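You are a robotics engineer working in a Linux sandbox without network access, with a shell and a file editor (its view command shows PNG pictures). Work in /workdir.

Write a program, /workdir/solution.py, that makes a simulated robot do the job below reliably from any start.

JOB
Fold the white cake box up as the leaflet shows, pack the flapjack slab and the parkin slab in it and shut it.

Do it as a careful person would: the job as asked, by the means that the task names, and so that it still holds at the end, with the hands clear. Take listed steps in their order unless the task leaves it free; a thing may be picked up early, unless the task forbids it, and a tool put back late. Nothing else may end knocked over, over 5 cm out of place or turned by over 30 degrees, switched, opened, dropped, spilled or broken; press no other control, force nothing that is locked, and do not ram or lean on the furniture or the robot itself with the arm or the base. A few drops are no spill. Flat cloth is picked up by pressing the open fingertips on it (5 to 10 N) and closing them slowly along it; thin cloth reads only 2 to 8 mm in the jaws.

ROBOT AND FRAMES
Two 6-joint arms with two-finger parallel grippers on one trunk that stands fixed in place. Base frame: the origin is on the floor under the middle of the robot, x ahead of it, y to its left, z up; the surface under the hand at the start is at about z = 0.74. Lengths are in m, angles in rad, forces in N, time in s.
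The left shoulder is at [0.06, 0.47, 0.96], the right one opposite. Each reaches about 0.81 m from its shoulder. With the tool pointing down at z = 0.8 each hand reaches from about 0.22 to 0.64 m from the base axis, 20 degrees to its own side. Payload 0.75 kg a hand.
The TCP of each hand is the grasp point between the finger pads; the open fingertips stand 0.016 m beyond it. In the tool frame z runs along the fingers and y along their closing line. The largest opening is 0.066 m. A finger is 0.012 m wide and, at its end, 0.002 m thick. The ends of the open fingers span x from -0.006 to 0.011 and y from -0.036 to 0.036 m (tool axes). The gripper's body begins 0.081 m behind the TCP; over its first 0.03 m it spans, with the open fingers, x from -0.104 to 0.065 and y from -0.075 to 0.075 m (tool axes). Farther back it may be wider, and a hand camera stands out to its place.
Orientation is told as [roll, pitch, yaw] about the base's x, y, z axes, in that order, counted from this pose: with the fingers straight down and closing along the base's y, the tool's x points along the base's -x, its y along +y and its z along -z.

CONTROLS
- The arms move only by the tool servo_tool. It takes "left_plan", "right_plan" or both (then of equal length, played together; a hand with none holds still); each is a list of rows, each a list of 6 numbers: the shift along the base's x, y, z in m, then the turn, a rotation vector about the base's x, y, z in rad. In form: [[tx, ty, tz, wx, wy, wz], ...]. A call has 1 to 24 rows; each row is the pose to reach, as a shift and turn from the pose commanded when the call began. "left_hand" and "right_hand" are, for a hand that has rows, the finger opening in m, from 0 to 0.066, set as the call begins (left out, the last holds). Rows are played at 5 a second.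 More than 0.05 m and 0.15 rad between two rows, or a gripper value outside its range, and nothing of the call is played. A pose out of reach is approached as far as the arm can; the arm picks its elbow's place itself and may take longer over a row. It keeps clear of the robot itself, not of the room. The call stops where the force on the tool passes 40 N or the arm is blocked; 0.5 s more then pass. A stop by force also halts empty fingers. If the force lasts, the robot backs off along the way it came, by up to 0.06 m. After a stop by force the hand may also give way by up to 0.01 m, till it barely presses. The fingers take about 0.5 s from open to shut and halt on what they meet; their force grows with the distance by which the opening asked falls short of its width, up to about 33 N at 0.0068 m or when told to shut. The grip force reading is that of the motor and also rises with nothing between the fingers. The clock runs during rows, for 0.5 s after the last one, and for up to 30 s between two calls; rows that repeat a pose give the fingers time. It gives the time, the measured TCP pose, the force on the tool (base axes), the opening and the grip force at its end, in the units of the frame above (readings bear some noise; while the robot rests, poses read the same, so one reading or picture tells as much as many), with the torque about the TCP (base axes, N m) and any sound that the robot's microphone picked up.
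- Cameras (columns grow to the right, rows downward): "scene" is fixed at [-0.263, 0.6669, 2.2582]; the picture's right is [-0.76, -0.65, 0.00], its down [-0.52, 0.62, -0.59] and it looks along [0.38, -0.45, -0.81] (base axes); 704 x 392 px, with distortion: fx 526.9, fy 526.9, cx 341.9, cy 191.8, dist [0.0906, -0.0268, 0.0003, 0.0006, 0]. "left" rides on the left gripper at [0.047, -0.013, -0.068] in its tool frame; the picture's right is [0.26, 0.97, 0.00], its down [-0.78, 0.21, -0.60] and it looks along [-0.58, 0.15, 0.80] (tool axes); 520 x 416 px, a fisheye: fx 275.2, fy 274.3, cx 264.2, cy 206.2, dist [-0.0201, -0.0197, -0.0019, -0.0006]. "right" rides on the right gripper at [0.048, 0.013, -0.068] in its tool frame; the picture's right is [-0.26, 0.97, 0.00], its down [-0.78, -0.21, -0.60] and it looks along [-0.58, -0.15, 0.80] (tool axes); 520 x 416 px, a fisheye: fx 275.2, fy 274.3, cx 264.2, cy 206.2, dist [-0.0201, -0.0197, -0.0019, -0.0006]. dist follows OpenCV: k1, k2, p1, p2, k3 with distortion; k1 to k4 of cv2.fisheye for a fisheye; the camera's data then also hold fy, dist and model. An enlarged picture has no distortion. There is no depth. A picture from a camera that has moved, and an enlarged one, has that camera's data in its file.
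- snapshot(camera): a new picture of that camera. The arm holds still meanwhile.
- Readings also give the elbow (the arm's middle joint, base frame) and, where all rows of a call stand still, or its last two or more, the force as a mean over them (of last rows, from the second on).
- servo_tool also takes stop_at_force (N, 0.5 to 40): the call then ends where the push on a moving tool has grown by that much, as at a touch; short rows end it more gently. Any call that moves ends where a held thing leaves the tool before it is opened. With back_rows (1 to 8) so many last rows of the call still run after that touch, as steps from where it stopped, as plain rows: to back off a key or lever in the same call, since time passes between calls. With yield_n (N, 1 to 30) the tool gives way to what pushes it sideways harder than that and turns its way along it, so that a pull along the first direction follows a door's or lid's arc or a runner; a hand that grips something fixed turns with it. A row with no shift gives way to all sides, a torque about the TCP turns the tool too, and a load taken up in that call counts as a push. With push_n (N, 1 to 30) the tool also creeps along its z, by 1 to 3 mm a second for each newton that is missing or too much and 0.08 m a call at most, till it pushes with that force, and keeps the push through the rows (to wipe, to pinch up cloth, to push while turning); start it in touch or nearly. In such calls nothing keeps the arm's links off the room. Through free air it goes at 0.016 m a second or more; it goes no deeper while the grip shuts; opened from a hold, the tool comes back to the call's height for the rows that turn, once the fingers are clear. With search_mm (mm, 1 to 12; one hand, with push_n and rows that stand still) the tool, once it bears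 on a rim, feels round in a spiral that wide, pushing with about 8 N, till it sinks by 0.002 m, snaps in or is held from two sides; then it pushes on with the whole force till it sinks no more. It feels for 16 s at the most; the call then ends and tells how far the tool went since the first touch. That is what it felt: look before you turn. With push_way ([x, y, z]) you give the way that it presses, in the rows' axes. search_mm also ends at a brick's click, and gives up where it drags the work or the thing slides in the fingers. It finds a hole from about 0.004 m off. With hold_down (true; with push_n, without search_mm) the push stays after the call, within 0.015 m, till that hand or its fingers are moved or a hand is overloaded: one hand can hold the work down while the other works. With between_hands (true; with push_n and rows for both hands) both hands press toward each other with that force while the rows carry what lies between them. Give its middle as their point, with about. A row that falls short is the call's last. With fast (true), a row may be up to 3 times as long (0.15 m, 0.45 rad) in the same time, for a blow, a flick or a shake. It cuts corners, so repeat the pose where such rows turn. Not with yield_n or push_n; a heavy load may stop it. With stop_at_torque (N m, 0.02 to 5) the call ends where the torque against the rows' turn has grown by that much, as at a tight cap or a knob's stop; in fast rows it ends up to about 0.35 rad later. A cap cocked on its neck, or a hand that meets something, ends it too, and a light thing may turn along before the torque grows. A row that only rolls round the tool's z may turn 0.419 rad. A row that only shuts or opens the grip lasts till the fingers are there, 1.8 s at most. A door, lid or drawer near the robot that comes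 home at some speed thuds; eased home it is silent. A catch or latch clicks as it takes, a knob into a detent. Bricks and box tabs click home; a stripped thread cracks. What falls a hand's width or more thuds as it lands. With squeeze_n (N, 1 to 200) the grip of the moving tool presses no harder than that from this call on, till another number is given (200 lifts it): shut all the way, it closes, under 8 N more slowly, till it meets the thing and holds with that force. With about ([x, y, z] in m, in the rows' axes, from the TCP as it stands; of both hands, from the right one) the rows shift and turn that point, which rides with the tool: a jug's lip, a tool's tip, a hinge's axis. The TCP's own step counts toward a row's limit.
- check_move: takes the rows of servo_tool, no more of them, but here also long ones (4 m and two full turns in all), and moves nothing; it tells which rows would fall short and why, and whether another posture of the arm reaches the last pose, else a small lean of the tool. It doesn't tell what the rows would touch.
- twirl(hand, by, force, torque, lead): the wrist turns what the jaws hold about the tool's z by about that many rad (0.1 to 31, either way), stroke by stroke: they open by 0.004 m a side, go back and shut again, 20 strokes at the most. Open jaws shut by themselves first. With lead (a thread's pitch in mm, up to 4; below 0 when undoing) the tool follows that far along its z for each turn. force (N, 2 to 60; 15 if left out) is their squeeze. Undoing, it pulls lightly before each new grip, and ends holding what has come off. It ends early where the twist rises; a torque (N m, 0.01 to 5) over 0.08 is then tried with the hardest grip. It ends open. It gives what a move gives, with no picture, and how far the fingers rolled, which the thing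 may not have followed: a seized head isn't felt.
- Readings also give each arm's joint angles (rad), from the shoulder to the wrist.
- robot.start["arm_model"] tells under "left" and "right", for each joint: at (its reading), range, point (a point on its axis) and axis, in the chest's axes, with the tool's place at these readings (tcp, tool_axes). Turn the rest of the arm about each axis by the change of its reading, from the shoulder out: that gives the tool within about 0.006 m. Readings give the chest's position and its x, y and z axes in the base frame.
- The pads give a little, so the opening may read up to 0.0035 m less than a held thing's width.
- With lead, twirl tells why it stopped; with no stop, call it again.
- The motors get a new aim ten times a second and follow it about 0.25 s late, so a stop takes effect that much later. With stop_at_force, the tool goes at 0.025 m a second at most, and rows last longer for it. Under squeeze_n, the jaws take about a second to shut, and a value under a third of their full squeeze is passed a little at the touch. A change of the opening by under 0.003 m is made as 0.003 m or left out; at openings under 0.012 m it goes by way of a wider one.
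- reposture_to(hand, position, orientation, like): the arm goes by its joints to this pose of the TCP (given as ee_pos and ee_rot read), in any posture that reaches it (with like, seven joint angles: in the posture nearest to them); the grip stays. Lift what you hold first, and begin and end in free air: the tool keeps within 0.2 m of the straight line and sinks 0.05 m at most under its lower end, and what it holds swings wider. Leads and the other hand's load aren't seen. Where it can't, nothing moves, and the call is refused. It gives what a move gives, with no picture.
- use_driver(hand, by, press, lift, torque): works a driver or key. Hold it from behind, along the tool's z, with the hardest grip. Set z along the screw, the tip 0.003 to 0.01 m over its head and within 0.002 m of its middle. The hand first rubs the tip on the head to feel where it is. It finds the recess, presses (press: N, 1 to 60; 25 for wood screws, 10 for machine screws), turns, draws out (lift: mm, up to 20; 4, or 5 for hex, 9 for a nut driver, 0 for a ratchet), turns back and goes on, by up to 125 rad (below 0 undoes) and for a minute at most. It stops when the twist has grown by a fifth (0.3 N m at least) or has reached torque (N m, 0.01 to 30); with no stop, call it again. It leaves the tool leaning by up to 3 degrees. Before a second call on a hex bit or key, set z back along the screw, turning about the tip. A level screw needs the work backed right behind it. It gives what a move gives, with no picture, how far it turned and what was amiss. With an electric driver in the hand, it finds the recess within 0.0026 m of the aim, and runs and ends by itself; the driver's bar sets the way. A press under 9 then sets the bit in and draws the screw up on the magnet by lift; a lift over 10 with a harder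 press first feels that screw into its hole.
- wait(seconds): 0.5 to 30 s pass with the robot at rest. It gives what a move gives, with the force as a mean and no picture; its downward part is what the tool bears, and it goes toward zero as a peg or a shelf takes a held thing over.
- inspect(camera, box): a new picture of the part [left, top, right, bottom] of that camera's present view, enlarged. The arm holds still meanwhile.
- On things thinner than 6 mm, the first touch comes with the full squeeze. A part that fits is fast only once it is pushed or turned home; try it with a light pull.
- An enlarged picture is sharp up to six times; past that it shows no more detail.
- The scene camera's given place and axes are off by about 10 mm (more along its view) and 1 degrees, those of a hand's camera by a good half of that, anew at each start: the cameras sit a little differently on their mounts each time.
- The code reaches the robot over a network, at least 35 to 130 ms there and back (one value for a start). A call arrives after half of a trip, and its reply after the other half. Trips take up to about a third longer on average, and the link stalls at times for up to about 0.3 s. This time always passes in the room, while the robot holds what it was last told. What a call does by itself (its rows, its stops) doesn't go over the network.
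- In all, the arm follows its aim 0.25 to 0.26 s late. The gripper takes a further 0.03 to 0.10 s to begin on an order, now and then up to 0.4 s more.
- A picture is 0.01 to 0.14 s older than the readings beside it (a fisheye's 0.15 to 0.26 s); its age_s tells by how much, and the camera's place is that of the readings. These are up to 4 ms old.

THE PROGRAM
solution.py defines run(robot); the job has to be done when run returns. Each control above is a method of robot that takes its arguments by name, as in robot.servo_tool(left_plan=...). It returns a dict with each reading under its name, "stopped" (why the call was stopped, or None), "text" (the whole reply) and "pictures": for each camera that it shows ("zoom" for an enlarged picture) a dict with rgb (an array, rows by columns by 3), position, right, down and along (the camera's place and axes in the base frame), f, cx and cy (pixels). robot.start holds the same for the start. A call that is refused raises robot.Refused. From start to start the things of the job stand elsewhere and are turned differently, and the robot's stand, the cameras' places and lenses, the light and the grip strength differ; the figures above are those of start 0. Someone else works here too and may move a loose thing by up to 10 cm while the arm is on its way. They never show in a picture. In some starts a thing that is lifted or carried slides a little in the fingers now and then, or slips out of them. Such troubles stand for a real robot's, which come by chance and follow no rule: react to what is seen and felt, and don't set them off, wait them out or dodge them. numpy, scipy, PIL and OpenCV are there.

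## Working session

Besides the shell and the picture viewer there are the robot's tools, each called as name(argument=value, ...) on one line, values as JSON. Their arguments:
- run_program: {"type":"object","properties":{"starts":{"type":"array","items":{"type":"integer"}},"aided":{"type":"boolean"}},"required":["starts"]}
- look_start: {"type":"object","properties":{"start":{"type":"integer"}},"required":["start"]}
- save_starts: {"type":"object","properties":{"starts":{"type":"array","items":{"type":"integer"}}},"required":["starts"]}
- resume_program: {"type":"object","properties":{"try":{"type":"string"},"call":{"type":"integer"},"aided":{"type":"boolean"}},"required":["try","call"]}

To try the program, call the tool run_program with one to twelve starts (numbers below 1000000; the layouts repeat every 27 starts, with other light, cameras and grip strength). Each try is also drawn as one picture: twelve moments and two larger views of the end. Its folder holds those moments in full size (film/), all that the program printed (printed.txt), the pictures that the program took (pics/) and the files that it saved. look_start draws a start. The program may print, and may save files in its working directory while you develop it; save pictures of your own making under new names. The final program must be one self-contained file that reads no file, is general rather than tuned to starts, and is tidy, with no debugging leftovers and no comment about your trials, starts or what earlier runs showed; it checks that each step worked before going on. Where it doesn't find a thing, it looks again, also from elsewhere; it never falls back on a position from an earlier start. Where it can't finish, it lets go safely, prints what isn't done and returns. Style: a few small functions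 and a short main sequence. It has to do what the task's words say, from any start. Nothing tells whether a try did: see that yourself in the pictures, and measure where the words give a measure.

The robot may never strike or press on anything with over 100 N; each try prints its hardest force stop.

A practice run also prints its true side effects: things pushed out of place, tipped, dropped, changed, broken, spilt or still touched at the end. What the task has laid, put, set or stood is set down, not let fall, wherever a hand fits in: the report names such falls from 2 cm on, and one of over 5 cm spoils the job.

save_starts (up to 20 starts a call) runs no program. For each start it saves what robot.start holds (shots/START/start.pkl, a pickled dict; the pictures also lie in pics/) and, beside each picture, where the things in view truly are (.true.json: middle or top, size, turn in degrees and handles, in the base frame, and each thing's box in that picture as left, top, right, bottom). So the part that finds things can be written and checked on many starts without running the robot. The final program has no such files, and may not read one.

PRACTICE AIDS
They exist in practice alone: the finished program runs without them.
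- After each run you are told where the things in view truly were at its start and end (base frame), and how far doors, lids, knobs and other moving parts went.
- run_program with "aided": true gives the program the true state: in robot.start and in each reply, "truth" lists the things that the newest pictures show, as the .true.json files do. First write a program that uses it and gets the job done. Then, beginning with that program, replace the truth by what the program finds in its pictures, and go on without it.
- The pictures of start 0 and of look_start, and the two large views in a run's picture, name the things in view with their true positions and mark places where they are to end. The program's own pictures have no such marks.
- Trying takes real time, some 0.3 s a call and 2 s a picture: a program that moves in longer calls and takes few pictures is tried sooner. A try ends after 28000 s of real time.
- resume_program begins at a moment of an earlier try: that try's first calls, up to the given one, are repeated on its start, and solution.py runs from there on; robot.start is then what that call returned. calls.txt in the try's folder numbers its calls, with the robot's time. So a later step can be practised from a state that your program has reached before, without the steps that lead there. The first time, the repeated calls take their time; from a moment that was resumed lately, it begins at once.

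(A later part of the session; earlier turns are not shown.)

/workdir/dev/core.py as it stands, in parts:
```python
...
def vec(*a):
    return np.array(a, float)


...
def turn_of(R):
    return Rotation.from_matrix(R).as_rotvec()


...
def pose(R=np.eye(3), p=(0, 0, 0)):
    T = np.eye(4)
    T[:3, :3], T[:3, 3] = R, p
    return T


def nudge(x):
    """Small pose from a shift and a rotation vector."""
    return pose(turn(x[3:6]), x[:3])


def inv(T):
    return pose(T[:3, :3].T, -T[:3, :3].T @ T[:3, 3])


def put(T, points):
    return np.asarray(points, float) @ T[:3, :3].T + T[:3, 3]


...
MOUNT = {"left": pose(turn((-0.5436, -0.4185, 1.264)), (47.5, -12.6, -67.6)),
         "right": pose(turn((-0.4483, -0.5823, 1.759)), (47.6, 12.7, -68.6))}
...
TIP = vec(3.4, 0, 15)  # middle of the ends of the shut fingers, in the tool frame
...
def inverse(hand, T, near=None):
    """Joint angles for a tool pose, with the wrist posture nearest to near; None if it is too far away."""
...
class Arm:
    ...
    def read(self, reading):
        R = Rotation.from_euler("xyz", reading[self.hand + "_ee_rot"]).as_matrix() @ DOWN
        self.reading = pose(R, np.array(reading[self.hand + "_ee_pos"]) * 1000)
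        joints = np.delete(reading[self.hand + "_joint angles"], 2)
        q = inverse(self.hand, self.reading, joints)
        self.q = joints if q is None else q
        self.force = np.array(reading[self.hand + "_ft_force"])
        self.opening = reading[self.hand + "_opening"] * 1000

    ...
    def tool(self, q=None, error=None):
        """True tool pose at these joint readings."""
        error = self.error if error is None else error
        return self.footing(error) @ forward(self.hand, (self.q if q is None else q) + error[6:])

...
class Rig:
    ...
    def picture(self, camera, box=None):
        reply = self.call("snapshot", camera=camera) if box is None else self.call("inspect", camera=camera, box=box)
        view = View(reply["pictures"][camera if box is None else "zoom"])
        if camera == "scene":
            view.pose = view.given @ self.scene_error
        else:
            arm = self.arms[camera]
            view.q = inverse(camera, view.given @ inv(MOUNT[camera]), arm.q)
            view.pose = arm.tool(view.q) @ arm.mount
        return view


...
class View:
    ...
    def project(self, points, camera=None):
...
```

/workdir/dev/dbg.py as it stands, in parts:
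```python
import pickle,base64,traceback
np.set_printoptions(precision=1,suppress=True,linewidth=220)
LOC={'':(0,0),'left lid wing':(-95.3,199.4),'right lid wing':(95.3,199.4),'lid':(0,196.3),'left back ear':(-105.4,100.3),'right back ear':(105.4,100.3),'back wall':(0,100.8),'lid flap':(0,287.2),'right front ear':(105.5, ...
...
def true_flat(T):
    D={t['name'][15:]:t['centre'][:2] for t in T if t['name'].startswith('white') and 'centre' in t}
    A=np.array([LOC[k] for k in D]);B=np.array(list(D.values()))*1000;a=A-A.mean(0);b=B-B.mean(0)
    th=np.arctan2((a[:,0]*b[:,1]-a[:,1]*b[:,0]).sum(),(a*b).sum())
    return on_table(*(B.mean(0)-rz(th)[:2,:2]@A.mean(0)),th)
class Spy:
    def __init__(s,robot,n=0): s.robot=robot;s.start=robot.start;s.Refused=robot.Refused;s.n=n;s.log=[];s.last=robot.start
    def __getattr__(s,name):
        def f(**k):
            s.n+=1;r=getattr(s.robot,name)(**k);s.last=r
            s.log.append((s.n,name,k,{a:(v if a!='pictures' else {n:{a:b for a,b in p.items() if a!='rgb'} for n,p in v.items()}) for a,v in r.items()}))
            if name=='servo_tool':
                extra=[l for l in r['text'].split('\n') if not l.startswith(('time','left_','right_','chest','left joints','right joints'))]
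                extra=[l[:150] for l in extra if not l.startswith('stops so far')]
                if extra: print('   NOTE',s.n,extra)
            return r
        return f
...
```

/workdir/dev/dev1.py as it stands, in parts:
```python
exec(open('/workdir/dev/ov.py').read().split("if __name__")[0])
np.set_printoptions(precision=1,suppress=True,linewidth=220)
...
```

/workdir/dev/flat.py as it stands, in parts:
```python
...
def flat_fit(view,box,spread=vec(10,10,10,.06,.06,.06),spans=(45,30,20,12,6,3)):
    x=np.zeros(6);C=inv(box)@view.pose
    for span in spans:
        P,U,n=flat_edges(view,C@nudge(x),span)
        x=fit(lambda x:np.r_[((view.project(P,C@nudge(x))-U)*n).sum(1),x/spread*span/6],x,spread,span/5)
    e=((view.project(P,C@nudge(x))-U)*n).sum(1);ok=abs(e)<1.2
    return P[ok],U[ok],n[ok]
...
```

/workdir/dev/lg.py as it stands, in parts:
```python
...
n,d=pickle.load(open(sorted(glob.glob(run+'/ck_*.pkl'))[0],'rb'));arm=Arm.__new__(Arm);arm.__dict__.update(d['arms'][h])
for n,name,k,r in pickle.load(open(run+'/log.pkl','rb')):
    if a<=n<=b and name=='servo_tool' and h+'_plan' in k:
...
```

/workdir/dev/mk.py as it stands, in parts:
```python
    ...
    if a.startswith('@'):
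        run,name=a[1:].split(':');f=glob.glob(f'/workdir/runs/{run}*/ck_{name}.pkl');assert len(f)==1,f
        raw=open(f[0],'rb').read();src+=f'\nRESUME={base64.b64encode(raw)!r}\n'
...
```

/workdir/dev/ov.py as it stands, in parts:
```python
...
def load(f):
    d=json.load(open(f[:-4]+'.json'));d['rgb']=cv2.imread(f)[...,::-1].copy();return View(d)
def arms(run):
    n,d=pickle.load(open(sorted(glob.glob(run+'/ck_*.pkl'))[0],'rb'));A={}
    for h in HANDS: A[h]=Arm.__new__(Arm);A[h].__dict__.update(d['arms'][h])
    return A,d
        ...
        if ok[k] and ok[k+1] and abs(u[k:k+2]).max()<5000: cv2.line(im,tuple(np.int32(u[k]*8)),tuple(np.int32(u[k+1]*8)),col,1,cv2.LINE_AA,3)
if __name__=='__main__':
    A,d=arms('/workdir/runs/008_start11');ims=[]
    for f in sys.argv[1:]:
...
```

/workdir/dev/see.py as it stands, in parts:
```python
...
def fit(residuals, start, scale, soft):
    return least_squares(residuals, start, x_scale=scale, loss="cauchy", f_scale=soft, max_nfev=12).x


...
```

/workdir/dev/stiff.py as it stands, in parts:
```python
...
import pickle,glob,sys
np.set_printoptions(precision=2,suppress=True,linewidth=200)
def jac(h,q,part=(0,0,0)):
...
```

```bash
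cd /workdir/dev; cat > dev2.py <<'EOF'
exec(open('/workdir/dev/ov.py').read().split("if __name__")[0])
exec(open('/workdir/dev/dbg.py').read().split("class Spy")[0])
A,d=arms('/workdir/runs/008_start11');h='right';a=A[h];V=[]
for run in ('008','009','010','012','013','014','017','019','020'):
    R=glob.glob(f'/workdir/runs/{run}*')[0];log=pickle.load(open(R+'/log.pkl','rb'))
    snaps=[(n,r) for n,name,k,r in log if name=='snapshot' and k['camera']==h]
    fs=[f for f in sorted(glob.glob(R+f'/pics/*_{h}.png')) if '000_' not in f];fs=fs[len(fs)-len(snaps):]
    for (n,r),f in zip(snaps,fs):
        T=[t for t in r['truth'] if t['name'].startswith('white')]
        if max(abs(t.get('now',0)) for t in T)>1.5: continue
        box=true_flat(T) if run!='008' else d['box']
        v=load(f);v.q=inverse(h,v.given@inv(MOUNT[h]));v.pose=a.tool(v.q)@a.mount;v.edges=flat_fit(v,box,spans=(30,20,12,6,3));v.box=box;v.name=f'{run}:{n}'
        last=[r for m,name,k,r in log if m<n and h+'_ft_force' in r];v.F=np.array(last[-1][h+'_ft_force']) if last else np.zeros(3)
        C=inv(box)@v.pose;x=fit(lambda x:np.r_[((v.project(v.edges[0],C@nudge(x))-v.edges[1])*v.edges[2]).sum(1),x/vec(10,10,10,.06,.06,.06)*.3],np.zeros(6),vec(10,10,10,.06,.06,.06),1);v.meas=box@C@nudge(x)
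        if len(v.edges[0])>45: V.append(v)
pickle.dump([(v.name,v.q,v.meas,v.F,len(v.edges[0])) for v in V],open('/tmp/meas.pkl','wb'))
for v in V:
    T0=v.pose@inv(a.mount);T1=v.meas@inv(a.mount);print(v.name,len(v.edges[0]),np.round(v.q,2),v.F,put(T1,TIP)-put(T0,TIP),np.degrees(turn_of(T1[:3,:3]@T0[:3,:3].T)))
EOF
sed -i 's/np.set_printoptions(precision=1/np.set_printoptions(precision=2/' dbg.py; python3 dev2.py;sed -i 's/np.set_printoptions(precision=2/np.set_printoptions(precision=1/' dbg.py
```

```text
008:23 166 [1.07 0.53 1.46 0.01 0.91 0.04] [-2.  -2.5 -0.1] [-0.83  1.09 -0.19] [-0.1  -0.28 -0.11]
008:25 142 [0.88 0.57 1.57 0.47 0.76 0.06] [-2.  -2.1 -1. ] [-1.77 -0.22  1.05] [-0.38  0.04 -0.1 ]
008:27 128 [0.89 0.65 1.59 0.8  0.62 0.64] [1.9 2.  0.5] [2.4  5.84 0.79] [-0.57  0.82 -0.42]
008:30 152 [ 1.18  0.7   1.29 -0.3   0.97 -0.77] [-0.7 -2.2 -1.2] [-0.25  0.37  0.04] [-0.07 -0.02  0.03]
008:32 159 [ 1.01  0.52  1.66  0.17  0.58 -2.52] [ 0.2 -0.5 -1.2] [ 2.34 -0.68  1.4 ] [-0.07  0.13  0.11]
008:34 160 [ 0.95  0.66  1.23  0.21  1.05 -1.77] [-2.5 -2.9 -0.3] [ 0.77 -0.09  0.55] [-0.13  0.19  0.08]
009:53 115 [ 0.67  1.11  0.8   0.61  1.17 -1.08] [-3.  -3.1 -0.8] [0.39 2.03 0.42] [-0.19  0.09 -0.04]
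009:60 111 [ 0.68  1.09  0.87  0.63  1.12 -1.11] [10.3  7.1 -2.9] [ 0.44 -2.21  1.74] [-0.24 -0.15 -0.02]
009:62 115 [ 0.68  1.08  0.87  0.62  1.13 -1.1 ] [ 2.   0.  -3.7] [ 1.15 -5.21  1.57] [-0.18 -0.32 -0.17]
009:64 114 [ 0.68  1.08  0.88  0.62  1.13 -1.1 ] [ 6.9  4.  -3.8] [ 0.96 -4.92  2.28] [-0.2  -0.46 -0.16]
009:66 123 [ 0.69  1.06  0.89  0.62  1.13 -1.1 ] [ 7.8  6.2 -4. ] [ 0.66 -0.59  0.31] [-0.06  0.04  0.  ]
009:68 127 [ 0.69  1.04  0.91  0.62  1.13 -1.09] [ 7.4  5.9 -3.4] [-0.61 -9.8   4.29] [-0.27 -0.84 -0.18]
009:70 113 [ 0.7   0.99  0.97  0.62  1.12 -1.09] [ 7.8  7.6 -3.6] [ -1.86 -20.72   5.5 ] [ 0.03 -1.33 -0.11]
009:72 110 [ 0.71  0.94  1.04  0.63  1.09 -1.1 ] [ 7.4  5.7 -3.3] [ -0.77 -11.18   2.45] [ 0.16 -0.55 -0.05]
009:76 118 [ 0.67  1.07  0.75  0.59  1.24 -1.03] [-9.  -7.   1.3] [ -0.54 -12.6    3.77] [-0.01 -0.8  -0.15]
009:78 121 [ 0.67  1.07  0.75  0.59  1.24 -1.03] [-5.  -4.1  0.7] [-0.67 -8.15  5.27] [-0.29 -0.91 -0.06]
010:52 121 [ 0.67  1.11  0.79  0.61  1.18 -1.07] [-1.3 -0.6 -1.2] [ 0.4  -2.93  2.19] [-0.28 -0.25 -0.02]
010:57 115 [ 0.68  1.1   0.86  0.63  1.13 -1.11] [10.   4.9 -1. ] [ 0.26 -4.57  2.01] [-0.22 -0.26 -0.06]
010:59 116 [ 0.68  1.1   0.86  0.63  1.14 -1.1 ] [ 0.3 -3.6 -1.5] [0.5  0.12 0.19] [-0.07 -0.04 -0.22]
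010:61 116 [ 0.68  1.1   0.86  0.63  1.14 -1.1 ] [ 5.9  2.8 -2.7] [ 0.4  -0.67  0.38] [-0.12  0.07 -0.01]
010:63 124 [ 0.68  1.09  0.87  0.63  1.14 -1.1 ] [10.6  4.1 -4.4] [ 0.34 -3.75  1.35] [-0.16 -0.16  0.  ]
010:67 122 [ 0.71  1.05  0.92  0.62  1.15 -1.09] [ 8.2  7.  -2.7] [ 1.55 -1.31  1.07] [-0.1  -0.15  0.04]
010:69 124 [ 0.71  1.01  0.97  0.62  1.14 -1.09] [ 7.7  6.7 -2.8] [ 0.45 -9.69  1.03] [ 0.3  -0.13  0.05]
010:71 121 [ 0.71  0.96  1.04  0.62  1.11 -1.09] [ 7.9  7.3 -3.5] [0.29 1.79 0.28] [-0.14  0.16  0.04]
010:75 123 [ 0.67  1.06  0.77  0.6   1.24 -1.04] [-8.2 -5.7  1.8] [ 0.03 -2.23  2.76] [-0.2  -0.32 -0.09]
010:77 121 [ 0.67  1.07  0.77  0.6   1.24 -1.04] [-4.8 -3.6  1.7] [ 0.2  -1.38  1.72] [-0.2  -0.17 -0.08]
012:60 117 [ 0.56  1.17  0.79  0.96  1.25 -0.24] [-5.8 -3.1  1.5] [0.23 1.52 0.9 ] [-0.25  0.14  0.04]
012:63 115 [ 0.56  1.19  0.78  0.97  1.24 -0.26] [6.5 0.5 2.9] [0.28 0.57 1.95] [-0.34  0.24  0.05]
012:65 115 [ 0.56  1.18  0.81  0.97  1.22 -0.26] [8.8 1.  2.3] [0.25 0.75 1.71] [-0.24  0.12  0.14]
012:67 117 [ 0.57  1.18  0.81  0.97  1.21 -0.26] [9.7 1.6 0.4] [0.34 0.36 1.82] [-0.33  0.16  0.07]
012:69 116 [ 0.57  1.17  0.83  0.98  1.19 -0.26] [10.1  1.4  1.4] [0.75 0.05 1.7 ] [-0.28  0.03  0.06]
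012:71 111 [ 0.58  1.17  0.84  0.98  1.18 -0.27] [9.3 0.6 0.8] [ 1.14 -0.1   1.89] [-0.35  0.2  -0.06]
012:73 84 [ 0.62  1.16  0.86  1.    1.18 -0.27] [ 6.   4.2 -3.2] [ 5.25 -2.56  1.19] [-0.18 -0.   -0.51]
012:75 66 [ 0.62  1.15  0.87  1.    1.18 -0.27] [ 7.3  4.7 -4.3] [ 1.03  4.09 -0.57] [-0.1   0.18  0.23]
012:77 70 [ 0.62  1.13  0.88  0.99  1.18 -0.26] [ 9.2  6.2 -4.4] [ 1.29  4.85 -0.83] [-0.02  0.25  0.29]
012:79 72 [ 0.62  1.09  0.94  1.    1.17 -0.27] [ 8.2  5.5 -4.2] [0.55 1.12 1.1 ] [-0.26  0.13  0.06]
012:81 74 [ 0.63  1.06  0.98  1.    1.16 -0.27] [ 7.8  6.2 -4. ] [0.39 0.59 1.94] [-0.34  0.21  0.01]
012:83 73 [ 0.64  1.03  1.03  1.01  1.14 -0.29] [ 7.3  4.3 -4.3] [ 0.21 -0.04  1.52] [-0.34  0.1   0.01]
012:87 118 [ 0.55  1.1   0.87  0.97  1.25 -0.27] [-8.2 -5.2  1.9] [ 0.6   4.5  -0.67] [-0.02  0.17  0.12]
012:89 118 [ 0.55  1.11  0.87  0.97  1.25 -0.27] [-7.5 -4.8  1.8] [ 0.54  4.42 -0.48] [-0.02 -0.01  0.12]
013:65 109 [ 0.56  1.2   0.77  0.97  1.25 -0.26] [-7.6 -6.7  5.4] [0.83 0.05 1.83] [-0.35  0.17 -0.03]
013:67 107 [ 0.56  1.2   0.77  0.97  1.25 -0.26] [-6.5 -4.8  5.1] [0.36 0.13 2.13] [-0.31  0.03  0.06]
013:69 106 [ 0.56  1.2   0.77  0.97  1.24 -0.27] [-6.2 -3.8  4.5] [0.35 0.6  1.73] [-0.31  0.17 -0.01]
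013:71 106 [ 0.56  1.2   0.77  0.97  1.24 -0.27] [-4.6 -3.7  4.3] [0.37 1.34 1.11] [-0.24  0.16  0.11]
013:73 91 [ 0.55  1.2   0.77  0.97  1.24 -0.27] [-4.7 -3.9  3.9] [0.26 2.09 0.72] [-0.18  0.12  0.08]
013:76 81 [ 0.55  1.06  1.07  1.05  1.11 -0.35] [ 7.6  4.  -4. ] [0.47 1.   1.12] [-0.18  0.02  0.09]
013:78 75 [ 0.55  1.03  1.1   1.05  1.1  -0.35] [ 7.3  4.  -4.4] [0.45 1.01 1.52] [-0.27  0.17 -0.01]
013:80 74 [ 0.56  1.01  1.12  1.06  1.09 -0.35] [ 7.3  4.  -3.6] [ 1.49  4.31 -0.34] [-0.06  0.25  0.23]
013:82 80 [ 0.57  1.    1.13  1.06  1.09 -0.35] [ 7.7  4.7 -4.4] [0.31 0.82 1.63] [-0.27  0.07 -0.05]
013:84 73 [ 0.57  0.97  1.18  1.07  1.08 -0.36] [ 7.3  4.  -3.6] [-0.08  1.02  1.49] [-0.16 -0.05  0.08]
013:86 72 [ 0.58  0.94  1.22  1.08  1.06 -0.38] [ 6.6  4.8 -4.1] [-0.2   0.72  1.36] [-0.24 -0.05  0.01]
013:90 115 [ 0.49  0.99  1.09  1.02  1.17 -0.36] [-7.  -3.3  1.2] [-0.23 -0.04  2.9 ] [-0.33  0.1  -0.04]
013:92 115 [ 0.49  1.    1.09  1.02  1.17 -0.36] [-3.9 -2.4  1.1] [0.4  0.58 2.38] [-0.29  0.13  0.02]
014:46 105 [ 0.76  0.97  1.1   0.52  0.83 -1.13] [-0.5 -1.  15.1] [0.39 1.94 0.47] [-0.13  0.11 -0.04]
014:48 99 [ 0.76  0.97  1.1   0.52  0.83 -1.14] [-1.3 -1.2 16.7] [ 0.66  2.16 -0.31] [ 0.01 -0.1   0.11]
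014:54 88 [ 0.81  0.88  1.28  0.45  0.62 -1.15] [ 0.2 -0.5 11.2] [1.57 0.88 0.25] [ 0.13  0.21 -0.05]
014:56 53 [ 0.86  0.82  1.43  0.36  0.39 -1.13] [-0.5 -0.1  5.9] [ 0.91  2.21 -0.19] [-0.02  0.07  0.27]
014:58 55 [ 0.91  0.79  1.54  0.04  0.18 -0.87] [4.  4.1 4.3] [ 0.46  1.88 -0.23] [ 0.06  0.58 -0.32]
014:60 57 [ 0.93  0.78  1.62 -0.92  0.08  0.05] [3.7 2.6 0.5] [-0.21  2.21  0.65] [ 0.25  0.34 -0.93]
014:63 119 [ 0.91  0.75  1.61 -0.94  0.08  0.07] [ 2.9 -1.1  6.4] [ 1.55  1.19 -0.11] [ 0.07 -0.07 -0.02]
014:66 114 [ 0.95  0.63  1.62 -0.47  0.17 -0.41] [-0.1  1.2 -3.5] [ 1.1   1.12 -0.28] [ 0.01 -0.03  0.08]
014:68 113 [ 0.95  0.62  1.62 -0.5   0.17 -0.39] [ 1.9  2.5 -2. ] [ 1.3   2.04 -0.76] [0.09 0.26 0.01]
017:46 51 [ 0.93  0.73  1.64 -0.91  0.54  1.68] [-0.2 -2.1 18.4] [1.05 4.43 0.5 ] [ 0.32 -0.51  0.49]
017:48 51 [ 0.93  0.73  1.65 -0.92  0.55  1.69] [-5.9 -6.8 27.2] [1.36 5.16 0.41] [-0.33 -0.17 -0.97]
019:62 125 [ 0.45  0.59  2.19  1.69  0.81 -1.11] [-1.7 -3.2  9.4] [ 3.52  4.48 -0.39] [0.11 0.1  0.05]
019:64 124 [ 0.45  0.59  2.19  1.69  0.81 -1.11] [-0.7 -3.2 10.6] [ 3.75  4.58 -0.77] [0.14 0.08 0.01]
019:66 123 [ 0.45  0.59  2.19  1.69  0.81 -1.11] [-0.3 -3.6 10.6] [ 3.65  4.71 -0.75] [ 0.12  0.04 -0.01]
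019:68 122 [ 0.44  0.59  2.19  1.69  0.81 -1.11] [-0.4 -3.9 10.9] [2.24 4.36 0.18] [ 0.02  0.01 -0.16]
019:70 122 [ 0.44  0.59  2.19  1.69  0.81 -1.11] [-0.8 -5.  11.7] [ 2.87  4.58 -0.22] [ 0.07  0.01 -0.09]
019:72 121 [ 0.44  0.59  2.19  1.69  0.81 -1.11] [-0.7 -4.2 11.4] [ 3.5   4.9  -0.51] [ 0.1   0.04 -0.02]
020:86 107 [ 0.41  0.78  1.68  1.42  0.89 -0.72] [ 1.5  0.9 -1.8] [0.25 4.59 1.4 ] [-0.2  -0.47 -0.18]
020:89 101 [ 0.46  0.81  1.64  1.45  0.86 -0.7 ] [-4.6 -3.1  2.6] [0.45 4.33 1.97] [-0.24 -0.14 -0.14]
020:92 90 [ 0.51  0.83  1.58  1.46  0.83 -0.66] [-4.3 -3.6  2.5] [0.99 5.2  1.9 ] [-0.43  1.   -0.18]
020:94 81 [ 0.54  0.85  1.55  1.46  0.81 -0.62] [-4.7 -3.9  3.8] [ 3.54  2.95 -0.16] [ 0.12 -0.17 -0.08]
020:96 80 [ 0.55  0.86  1.52  1.46  0.8  -0.6 ] [-5.4 -3.5  2.1] [ 1.79  4.76 -0.66] [0.02 1.09 0.23]
020:98 76 [ 0.57  0.87  1.5   1.45  0.79 -0.59] [-5.6 -3.2  2.5] [  8.15  24.09 -10.99] [ 1.33 -0.13  1.16]
020:102 78 [ 0.57  0.86  1.51  1.45  0.79 -0.58] [ 4.2  2.3 -3.4] [ 3.24  9.64 -3.67] [0.22 0.37 0.41]
020:104 75 [ 0.57  0.85  1.51  1.45  0.79 -0.58] [ 5.8  2.8 -4.1] [  8.31  22.86 -10.93] [ 1.42 -0.26  1.16]
020:106 73 [ 0.57  0.84  1.52  1.45  0.79 -0.58] [ 5.3  3.1 -3.8] [ 1.86  5.35 -0.41] [0.13 0.01 0.15]
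020:108 75 [ 0.57  0.82  1.53  1.45  0.79 -0.57] [ 3.9  2.3 -4.8] [ 2.15  5.46 -0.96] [0.13 0.12 0.17]
020:111 80 [ 0.58  0.81  1.55  1.45  0.79 -0.56] [ 5.8  3.3 -3.6] [2.81 5.48 0.09] [-0.23  1.53  0.03]
020:113 76 [ 0.58  0.79  1.57  1.46  0.78 -0.57] [ 5.6  2.7 -2.7] [ 2.81  5.57 -0.17] [-0.12  1.07  0.17]
```

```bash
cd /workdir; ls; ls dev; wc -l dev/*.py; cat dev/core.py
```

```text
dev
pics
runs
shots
solution.py
start0
005_start12.pkl
005_start22.pkl
base.py
core.py
dbg.py
dev1.py
dev2.py
e1.py
e10.py
e11.py
e12.py
e2.py
e3.py
e4.py
e5.py
e6.py
e7.py
e8.py
e9.py
fing.py
fit0.py
fit1.py
fit2.py
fit3.py
flat.py
fr.py
fr2.py
fr3.py
last.sh
lg.py
mk.py
mk.sh
mont.py
ov.py
plot.py
see.py
shape.py
stiff.py
   98 dev/base.py
  347 dev/core.py
   54 dev/dbg.py
   13 dev/dev1.py
   18 dev/dev2.py
   15 dev/e1.py
   20 dev/e10.py
   13 dev/e11.py
   32 dev/e12.py
   36 dev/e2.py
   13 dev/e3.py
   16 dev/e4.py
   13 dev/e5.py
   18 dev/e6.py
   18 dev/e7.py
   19 dev/e8.py
   19 dev/e9.py
   51 dev/fing.py
   50 dev/fit0.py
   49 dev/fit1.py
   35 dev/fit2.py
   31 dev/fit3.py
   56 dev/flat.py
   20 dev/fr.py
   11 dev/fr2.py
   14 dev/fr3.py
    9 dev/lg.py
   12 dev/mk.py
   15 dev/mont.py
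   19 dev/ov.py
   16 dev/plot.py
   43 dev/see.py
   17 dev/shape.py
   31 dev/stiff.py
 1241 total
import cv2
import numpy as np
from scipy.ndimage import map_coordinates
from scipy.optimize import least_squares
from scipy.spatial.transform import Rotation

# Lengths are in mm throughout; they become metres only where the robot is called.
TABLE = 740.0
HANDS = ("left", "right")


class Failed(Exception):
    """A step could not be done."""


# ---------------------------------------------------------------- geometry

def vec(*a):
    return np.array(a, float)


def unit(v):
    return v / np.maximum(np.linalg.norm(v, axis=-1, keepdims=True), 1e-9)


def turn(w):
    """Rotation matrix of a rotation vector."""
    return cv2.Rodrigues(np.asarray(w, float))[0]


def turn_of(R):
    return Rotation.from_matrix(R).as_rotvec()


def rx(a):
    return turn((a, 0, 0))


def ry(a):
    return turn((0, a, 0))


def rz(a):
    return turn((0, 0, a))


def pose(R=np.eye(3), p=(0, 0, 0)):
    T = np.eye(4)
    T[:3, :3], T[:3, 3] = R, p
    return T


def nudge(x):
    """Small pose from a shift and a rotation vector."""
    return pose(turn(x[3:6]), x[:3])


def inv(T):
    return pose(T[:3, :3].T, -T[:3, :3].T @ T[:3, 3])


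def put(T, points):
    return np.asarray(points, float) @ T[:3, :3].T + T[:3, 3]


def blend(A, B, t):
    w = turn_of(B[:3, :3] @ A[:3, :3].T)
    return pose(turn(w * t) @ A[:3, :3], A[:3, 3] + (B[:3, 3] - A[:3, 3]) * t)


def gap(A, B):
    """Distance and angle between two poses."""
    return np.linalg.norm(A[:3, 3] - B[:3, 3]), np.linalg.norm(turn_of(A[:3, :3] @ B[:3, :3].T))


def on_table(x, y, yaw):
    return pose(rz(yaw), (x, y, TABLE))


# ---------------------------------------------------------------- the arms

SIGN = {"left": -1, "right": 1}
SHOULDER = {"left": vec(60, 470, 960), "right": vec(60, -470, 960)}
UPPER_ARM, FOREARM, HAND = vec(59.55, 0, 300), 300.0, 199.7
JOINT_RANGE = np.array([[-3.05, 3.05], [-1.81, 1.22], [0.3, 3.1], [-3.05, 3.05], [-1.83, 2.19], [-3.05, 3.05]])
FLANGE = np.array([[0, 0, 1.0], [0, 1, 0], [-1, 0, 0]])
DOWN = np.diag([-1.0, 1, -1])
FRICTION = vec(0.005, 0.010, 0.0065, 0.002, 0.002, 0.002)  # how far each joint trails its aim, rad
STIFFNESS = vec(160, 265, 280, 40, 85, 20) * 1000  # N mm per rad
MOUNT = {"left": pose(turn((-0.5436, -0.4185, 1.264)), (47.5, -12.6, -67.6)),
         "right": pose(turn((-0.4483, -0.5823, 1.759)), (47.6, 12.7, -68.6))}
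OPEN = 66.0
TIP = vec(3.4, 0, 15)  # middle of the ends of the shut fingers, in the tool frame


def forward(hand, q):
    s = SIGN[hand]
    upper = rz(s * q[0]) @ ry(q[1])
    fore = upper @ ry(q[2] - np.pi / 2)
    R = fore @ rx(s * q[3]) @ ry(q[4]) @ rx(s * q[5])
    return pose(R @ FLANGE, SHOULDER[hand] + upper @ UPPER_ARM + FOREARM * fore[:, 0] + HAND * R[:, 0])


def inverse(hand, T, near=None):
    """Joint angles for a tool pose, with the wrist posture nearest to near; None if it is too far away."""
    s, length = SIGN[hand], np.linalg.norm(UPPER_ARM)
    w = T[:3, 3] - HAND * T[:3, 2] - SHOULDER[hand]
    heading, r, d = np.arctan2(w[1], w[0]), np.hypot(w[0], w[1]), np.linalg.norm(w)
    c = (length ** 2 + d * d - FOREARM ** 2) / (2 * length * d)
    if c >= 1:
        return None
    rise = np.arctan2(w[2], r) + np.arccos(c)
    shoulder = np.arctan2(UPPER_ARM[2], UPPER_ARM[0]) - rise
    pitch = -np.arctan2(w[2] - length * np.sin(rise), r - length * np.cos(rise))
    M = (rz(heading) @ ry(pitch)).T @ T[:3, :3] @ FLANGE.T
    q = vec(s * heading, shoulder, pitch - shoulder + np.pi / 2, s * np.arctan2(M[1, 0], -M[2, 0]),
            np.arccos(np.clip(M[0, 0], -1, 1)), s * np.arctan2(M[0, 1], M[0, 2]))
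    if near is None:
        return q
    options = [q, q * (1, 1, 1, 1, -1, 1) + (0, 0, 0, np.pi, 0, np.pi)]
    options = [near + (o - near + np.pi) % (2 * np.pi) - np.pi for o in options]
    return min(options, key=lambda o: np.abs(o - near).sum())


def joint_room(q):
    return -1 if q is None else min((q - JOINT_RANGE[:, 0]).min(), (JOINT_RANGE[:, 1] - q).min())


def lean(heading, tilt, roll=0):
    """Tool axes: fingers tilted from straight down toward a heading, then rolled (degrees)."""
    return rz(np.radians(heading)) @ ry(-np.radians(tilt)) @ DOWN @ rz(np.radians(roll))


def spin(T, point, axis, degrees):
    """The pose T turned about an axis through point."""
    return pose(p=point) @ pose(turn(unit(vec(*axis)) * np.radians(degrees))) @ pose(p=-vec(*point)) @ T


def tool_at(point, R, part=TIP):
    """Tool pose that has the given part of the tool at point."""
    return pose(R, np.asarray(point, float) - R @ part)


class Arm:
    """One arm: its calibration, its last command and the state of its joints' friction."""

    def __init__(self, hand, reading):
        self.hand = hand
        self.error = np.zeros(12)  # shift and turn of the shoulder, then the joints' offsets
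        self.mount = MOUNT[hand]
        self.q = np.delete(reading[hand + "_joint angles"], 2)
        self.read(reading)
        self.restart()

    def read(self, reading):
        R = Rotation.from_euler("xyz", reading[self.hand + "_ee_rot"]).as_matrix() @ DOWN
        self.reading = pose(R, np.array(reading[self.hand + "_ee_pos"]) * 1000)
        joints = np.delete(reading[self.hand + "_joint angles"], 2)
        q = inverse(self.hand, self.reading, joints)
        self.q = joints if q is None else q
        self.force = np.array(reading[self.hand + "_ft_force"])
        self.opening = reading[self.hand + "_opening"] * 1000

    def restart(self):
        self.command, self.aim = self.reading, self.q
        self.slack, self.sag, self.push = np.zeros(6), np.zeros(6), np.zeros(3)

    def footing(self, error):
        S = pose(p=SHOULDER[self.hand])
        return S @ nudge(error[:6]) @ inv(S)

    def tool(self, q=None, error=None):
        """True tool pose at these joint readings."""
        error = self.error if error is None else error
        return self.footing(error) @ forward(self.hand, (self.q if q is None else q) + error[6:])

    def joints(self, T, near=None):
        """Joint readings at which the tool is truly at T."""
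        q = inverse(self.hand, inv(self.footing(self.error)) @ T, None if near is None else near + self.error[6:])
        return None if q is None else q - self.error[6:]

    def row(self, q, origin):
        """The servo row that brings the joints to q, leading them by their friction."""
        self.slack = np.clip(self.slack + (q - self.aim) / 0.002, -1, 1)
        return self.rest_row(q, origin)

    def rest_row(self, q, origin):
        self.aim = q
        self.command = forward(self.hand, q - self.sag + FRICTION * self.slack + self.strain(q))
        return [*((self.command[:3, 3] - origin[:3, 3]) / 1000), *turn_of(self.command[:3, :3] @ origin[:3, :3].T)]

    def strain(self, q):
        """How far the joints must be led for the fingertips to press with the force self.push."""
        if not self.push.any():
            return 0
        tip = put(forward(self.hand, q), TIP)
        return vec(*[(put(forward(self.hand, q + d), TIP) - tip) @ self.push for d in np.eye(6) * 1e-4]) * 1e4 / STIFFNESS

    def learn_sag(self):
        """In free air: take what the joints fell short by as their sag."""
        self.sag = self.sag + self.q - self.aim
        self.aim = self.q


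class Rig:
    """The robot, moved in true (calibrated) poses."""

    def __init__(self, robot):
        self.robot = robot
        self.arms = {h: Arm(h, robot.start) for h in HANDS}
        self.scene_error = np.eye(4)
        self.heard = ""

    def call(self, control, **arguments):
        reply = getattr(self.robot, control)(**arguments)
        if "left_ee_pos" in reply:
            for arm in self.arms.values():
                arm.read(reply)
            self.heard += reply["text"]
        return reply

    def play(self, tracks, grips=None, rest=False, **options):
        """Run joint tracks (hand: list of joint angles) together; rest takes the lead off at the end."""
        count = max(map(len, tracks.values()))
        steps = list(range(count)) + [None] * rest
        for first in range(0, len(steps), 24):
            arguments = dict(options)
            for hand, track in tracks.items():
                arm, rows = self.arms[hand], []
                origin = arm.command
                for k in steps[first:first + 24]:
                    if k is None:
                        arm.slack = np.zeros(6)
                        rows.append(arm.rest_row(arm.aim, origin))
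                    else:
                        rows.append(arm.row(track[min(k, len(track) - 1)], origin))
                arguments[hand + "_plan"] = rows
                if grips and hand in grips:
                    arguments[hand + "_hand"] = grips[hand] / 1000
            reply = self.call("servo_tool", **arguments)
            if reply["stopped"] or "out of reach" in reply["text"]:
                for hand in tracks:
                    self.arms[hand].restart()
                return False
        return True

    def line(self, hand, poses, step, part=TIP):
        """Joint track along which the given part of the tool goes straight from pose to pose."""
        arm, P = self.arms[hand], pose(p=part)
        q, track = arm.aim, []
        A = arm.tool(q) @ P
        for T in poses:
            B = T @ P
            distance, angle = gap(A, B)
            count = int(np.ceil(max(distance / step, angle / min(0.1, step / 60), 0.5)))
            for k in range(count):
                q = arm.joints(blend(A, B, (k + 1) / count) @ inv(P), q)
                if joint_room(q) < 0:
                    raise Failed(f"the {hand} arm cannot reach its work")
                track.append(q)
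            A = B
        return track

    def swing(self, hand, T):
        """Joint track that goes straight in the joints' angles."""
        arm = self.arms[hand]
        q = arm.joints(T)
        if joint_room(q) < 0:
            raise Failed(f"the {hand} arm cannot reach its work")
        path = [arm.tool(arm.aim + (q - arm.aim) * t) for t in np.linspace(0, 1, 13)]
        need = max(max(d / 33, a / 0.11) for d, a in map(gap, path, path[1:]))
        count = int(np.ceil(max(12 * need, np.abs(q - arm.aim).max() / 0.2, 1)))
        return [arm.aim + (q - arm.aim) * (k + 1) / count for k in range(count)]

    def move(self, hand, *poses, step=5.0, grip=None, push=(0, 0, 0), **options):
        self.arms[hand].push = vec(*push)
        return self.play({hand: self.line(hand, poses, step)}, None if grip is None else {hand: grip}, **options)

    def settle(self, goals, within=1.0):
        """In free air: correct until the fingertips are at their goals (hand: pose)."""
        for _ in range(4):
            for hand in goals:
                self.arms[hand].learn_sag()
            off = {h: T for h, T in goals.items() if np.linalg.norm(put(self.arms[h].tool(), TIP) - put(T, TIP)) > within}
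            if not off:
                return
            self.play({h: self.line(h, [T], 10) * 1 + [self.arms[h].joints(T, self.arms[h].aim)] * 2 for h, T in off.items()}, rest=True)

    def reach(self, hand, *poses, step=25.0, grip=None, within=1.0):
        """Go through free air and end exactly at the last pose."""
        track = self.line(hand, poses, step)
        self.arms[hand].push = np.zeros(3)
        self.play({hand: track + track[-1:] * 2}, None if grip is None else {hand: grip}, rest=True)
        self.settle({hand: poses[-1]}, within)

    def picture(self, camera, box=None):
        reply = self.call("snapshot", camera=camera) if box is None else self.call("inspect", camera=camera, box=box)
        view = View(reply["pictures"][camera if box is None else "zoom"])
        if camera == "scene":
            view.pose = view.given @ self.scene_error
        else:
            arm = self.arms[camera]
            view.q = inverse(camera, view.given @ inv(MOUNT[camera]), arm.q)
            view.pose = arm.tool(view.q) @ arm.mount
        return view


# ---------------------------------------------------------------- cameras

class View:
    """A picture with its camera's lens and pose."""

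    def __init__(self, data):
        self.rgb = np.asarray(data["rgb"])
        self.given = pose(np.array([data["right"], data["down"], data["along"]]).T, np.array(data["position"]) * 1000)
        self.pose = self.given
        self.focal, self.centre = vec(data["f"], data.get("fy", data["f"])), vec(data["cx"], data["cy"])
        self.model, self.dist = data.get("model"), data.get("dist")
        self.smooth = cv2.GaussianBlur(self.rgb.astype(np.float32), (0, 0), 0.7)

    def project(self, points, camera=None):
        Q = put(inv(self.pose if camera is None else camera), points)
        if self.model == "fisheye":
            r = np.hypot(Q[..., 0], Q[..., 1])
            a = np.minimum(np.arctan2(r, Q[..., 2]), 1.35)
            bent = a * np.polyval([*self.dist[::-1], 1], a * a)
            xy = Q[..., :2] * (bent / np.maximum(r, 1e-9))[..., None]
        else:
            xy = Q[..., :2] / np.maximum(Q[..., 2:], 1)
            if self.model == "radial":
                k1, k2, p1, p2, k3 = self.dist
                x, y = np.clip(xy[..., 0], -1.4, 1.4), np.clip(xy[..., 1], -1.0, 1.0)
                r2 = x * x + y * y
                s = 1 + r2 * (k1 + r2 * (k2 + r2 * k3))
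                xy = np.stack([x * s + 2 * p1 * x * y + p2 * (r2 + 2 * x * x), y * s + p1 * (r2 + 2 * y * y) + 2 * p2 * x * y], -1)
        return xy * self.focal + self.centre

    def colours(self, pixels):
        """Colours at these pixels; NaN outside the picture."""
        at = [pixels[..., 1], pixels[..., 0]]
        return np.stack([map_coordinates(self.smooth[..., k], at, order=1, cval=np.nan) for k in range(3)], -1)

    def across(self, points, tangents, camera=None):
        """Pixels of points on edges, and the edges' normals in the picture."""
        u = self.project(points, camera)
        t = unit(self.project(points + tangents, camera) - u)
        return u, np.c_[-t[:, 1], t[:, 0]]
```

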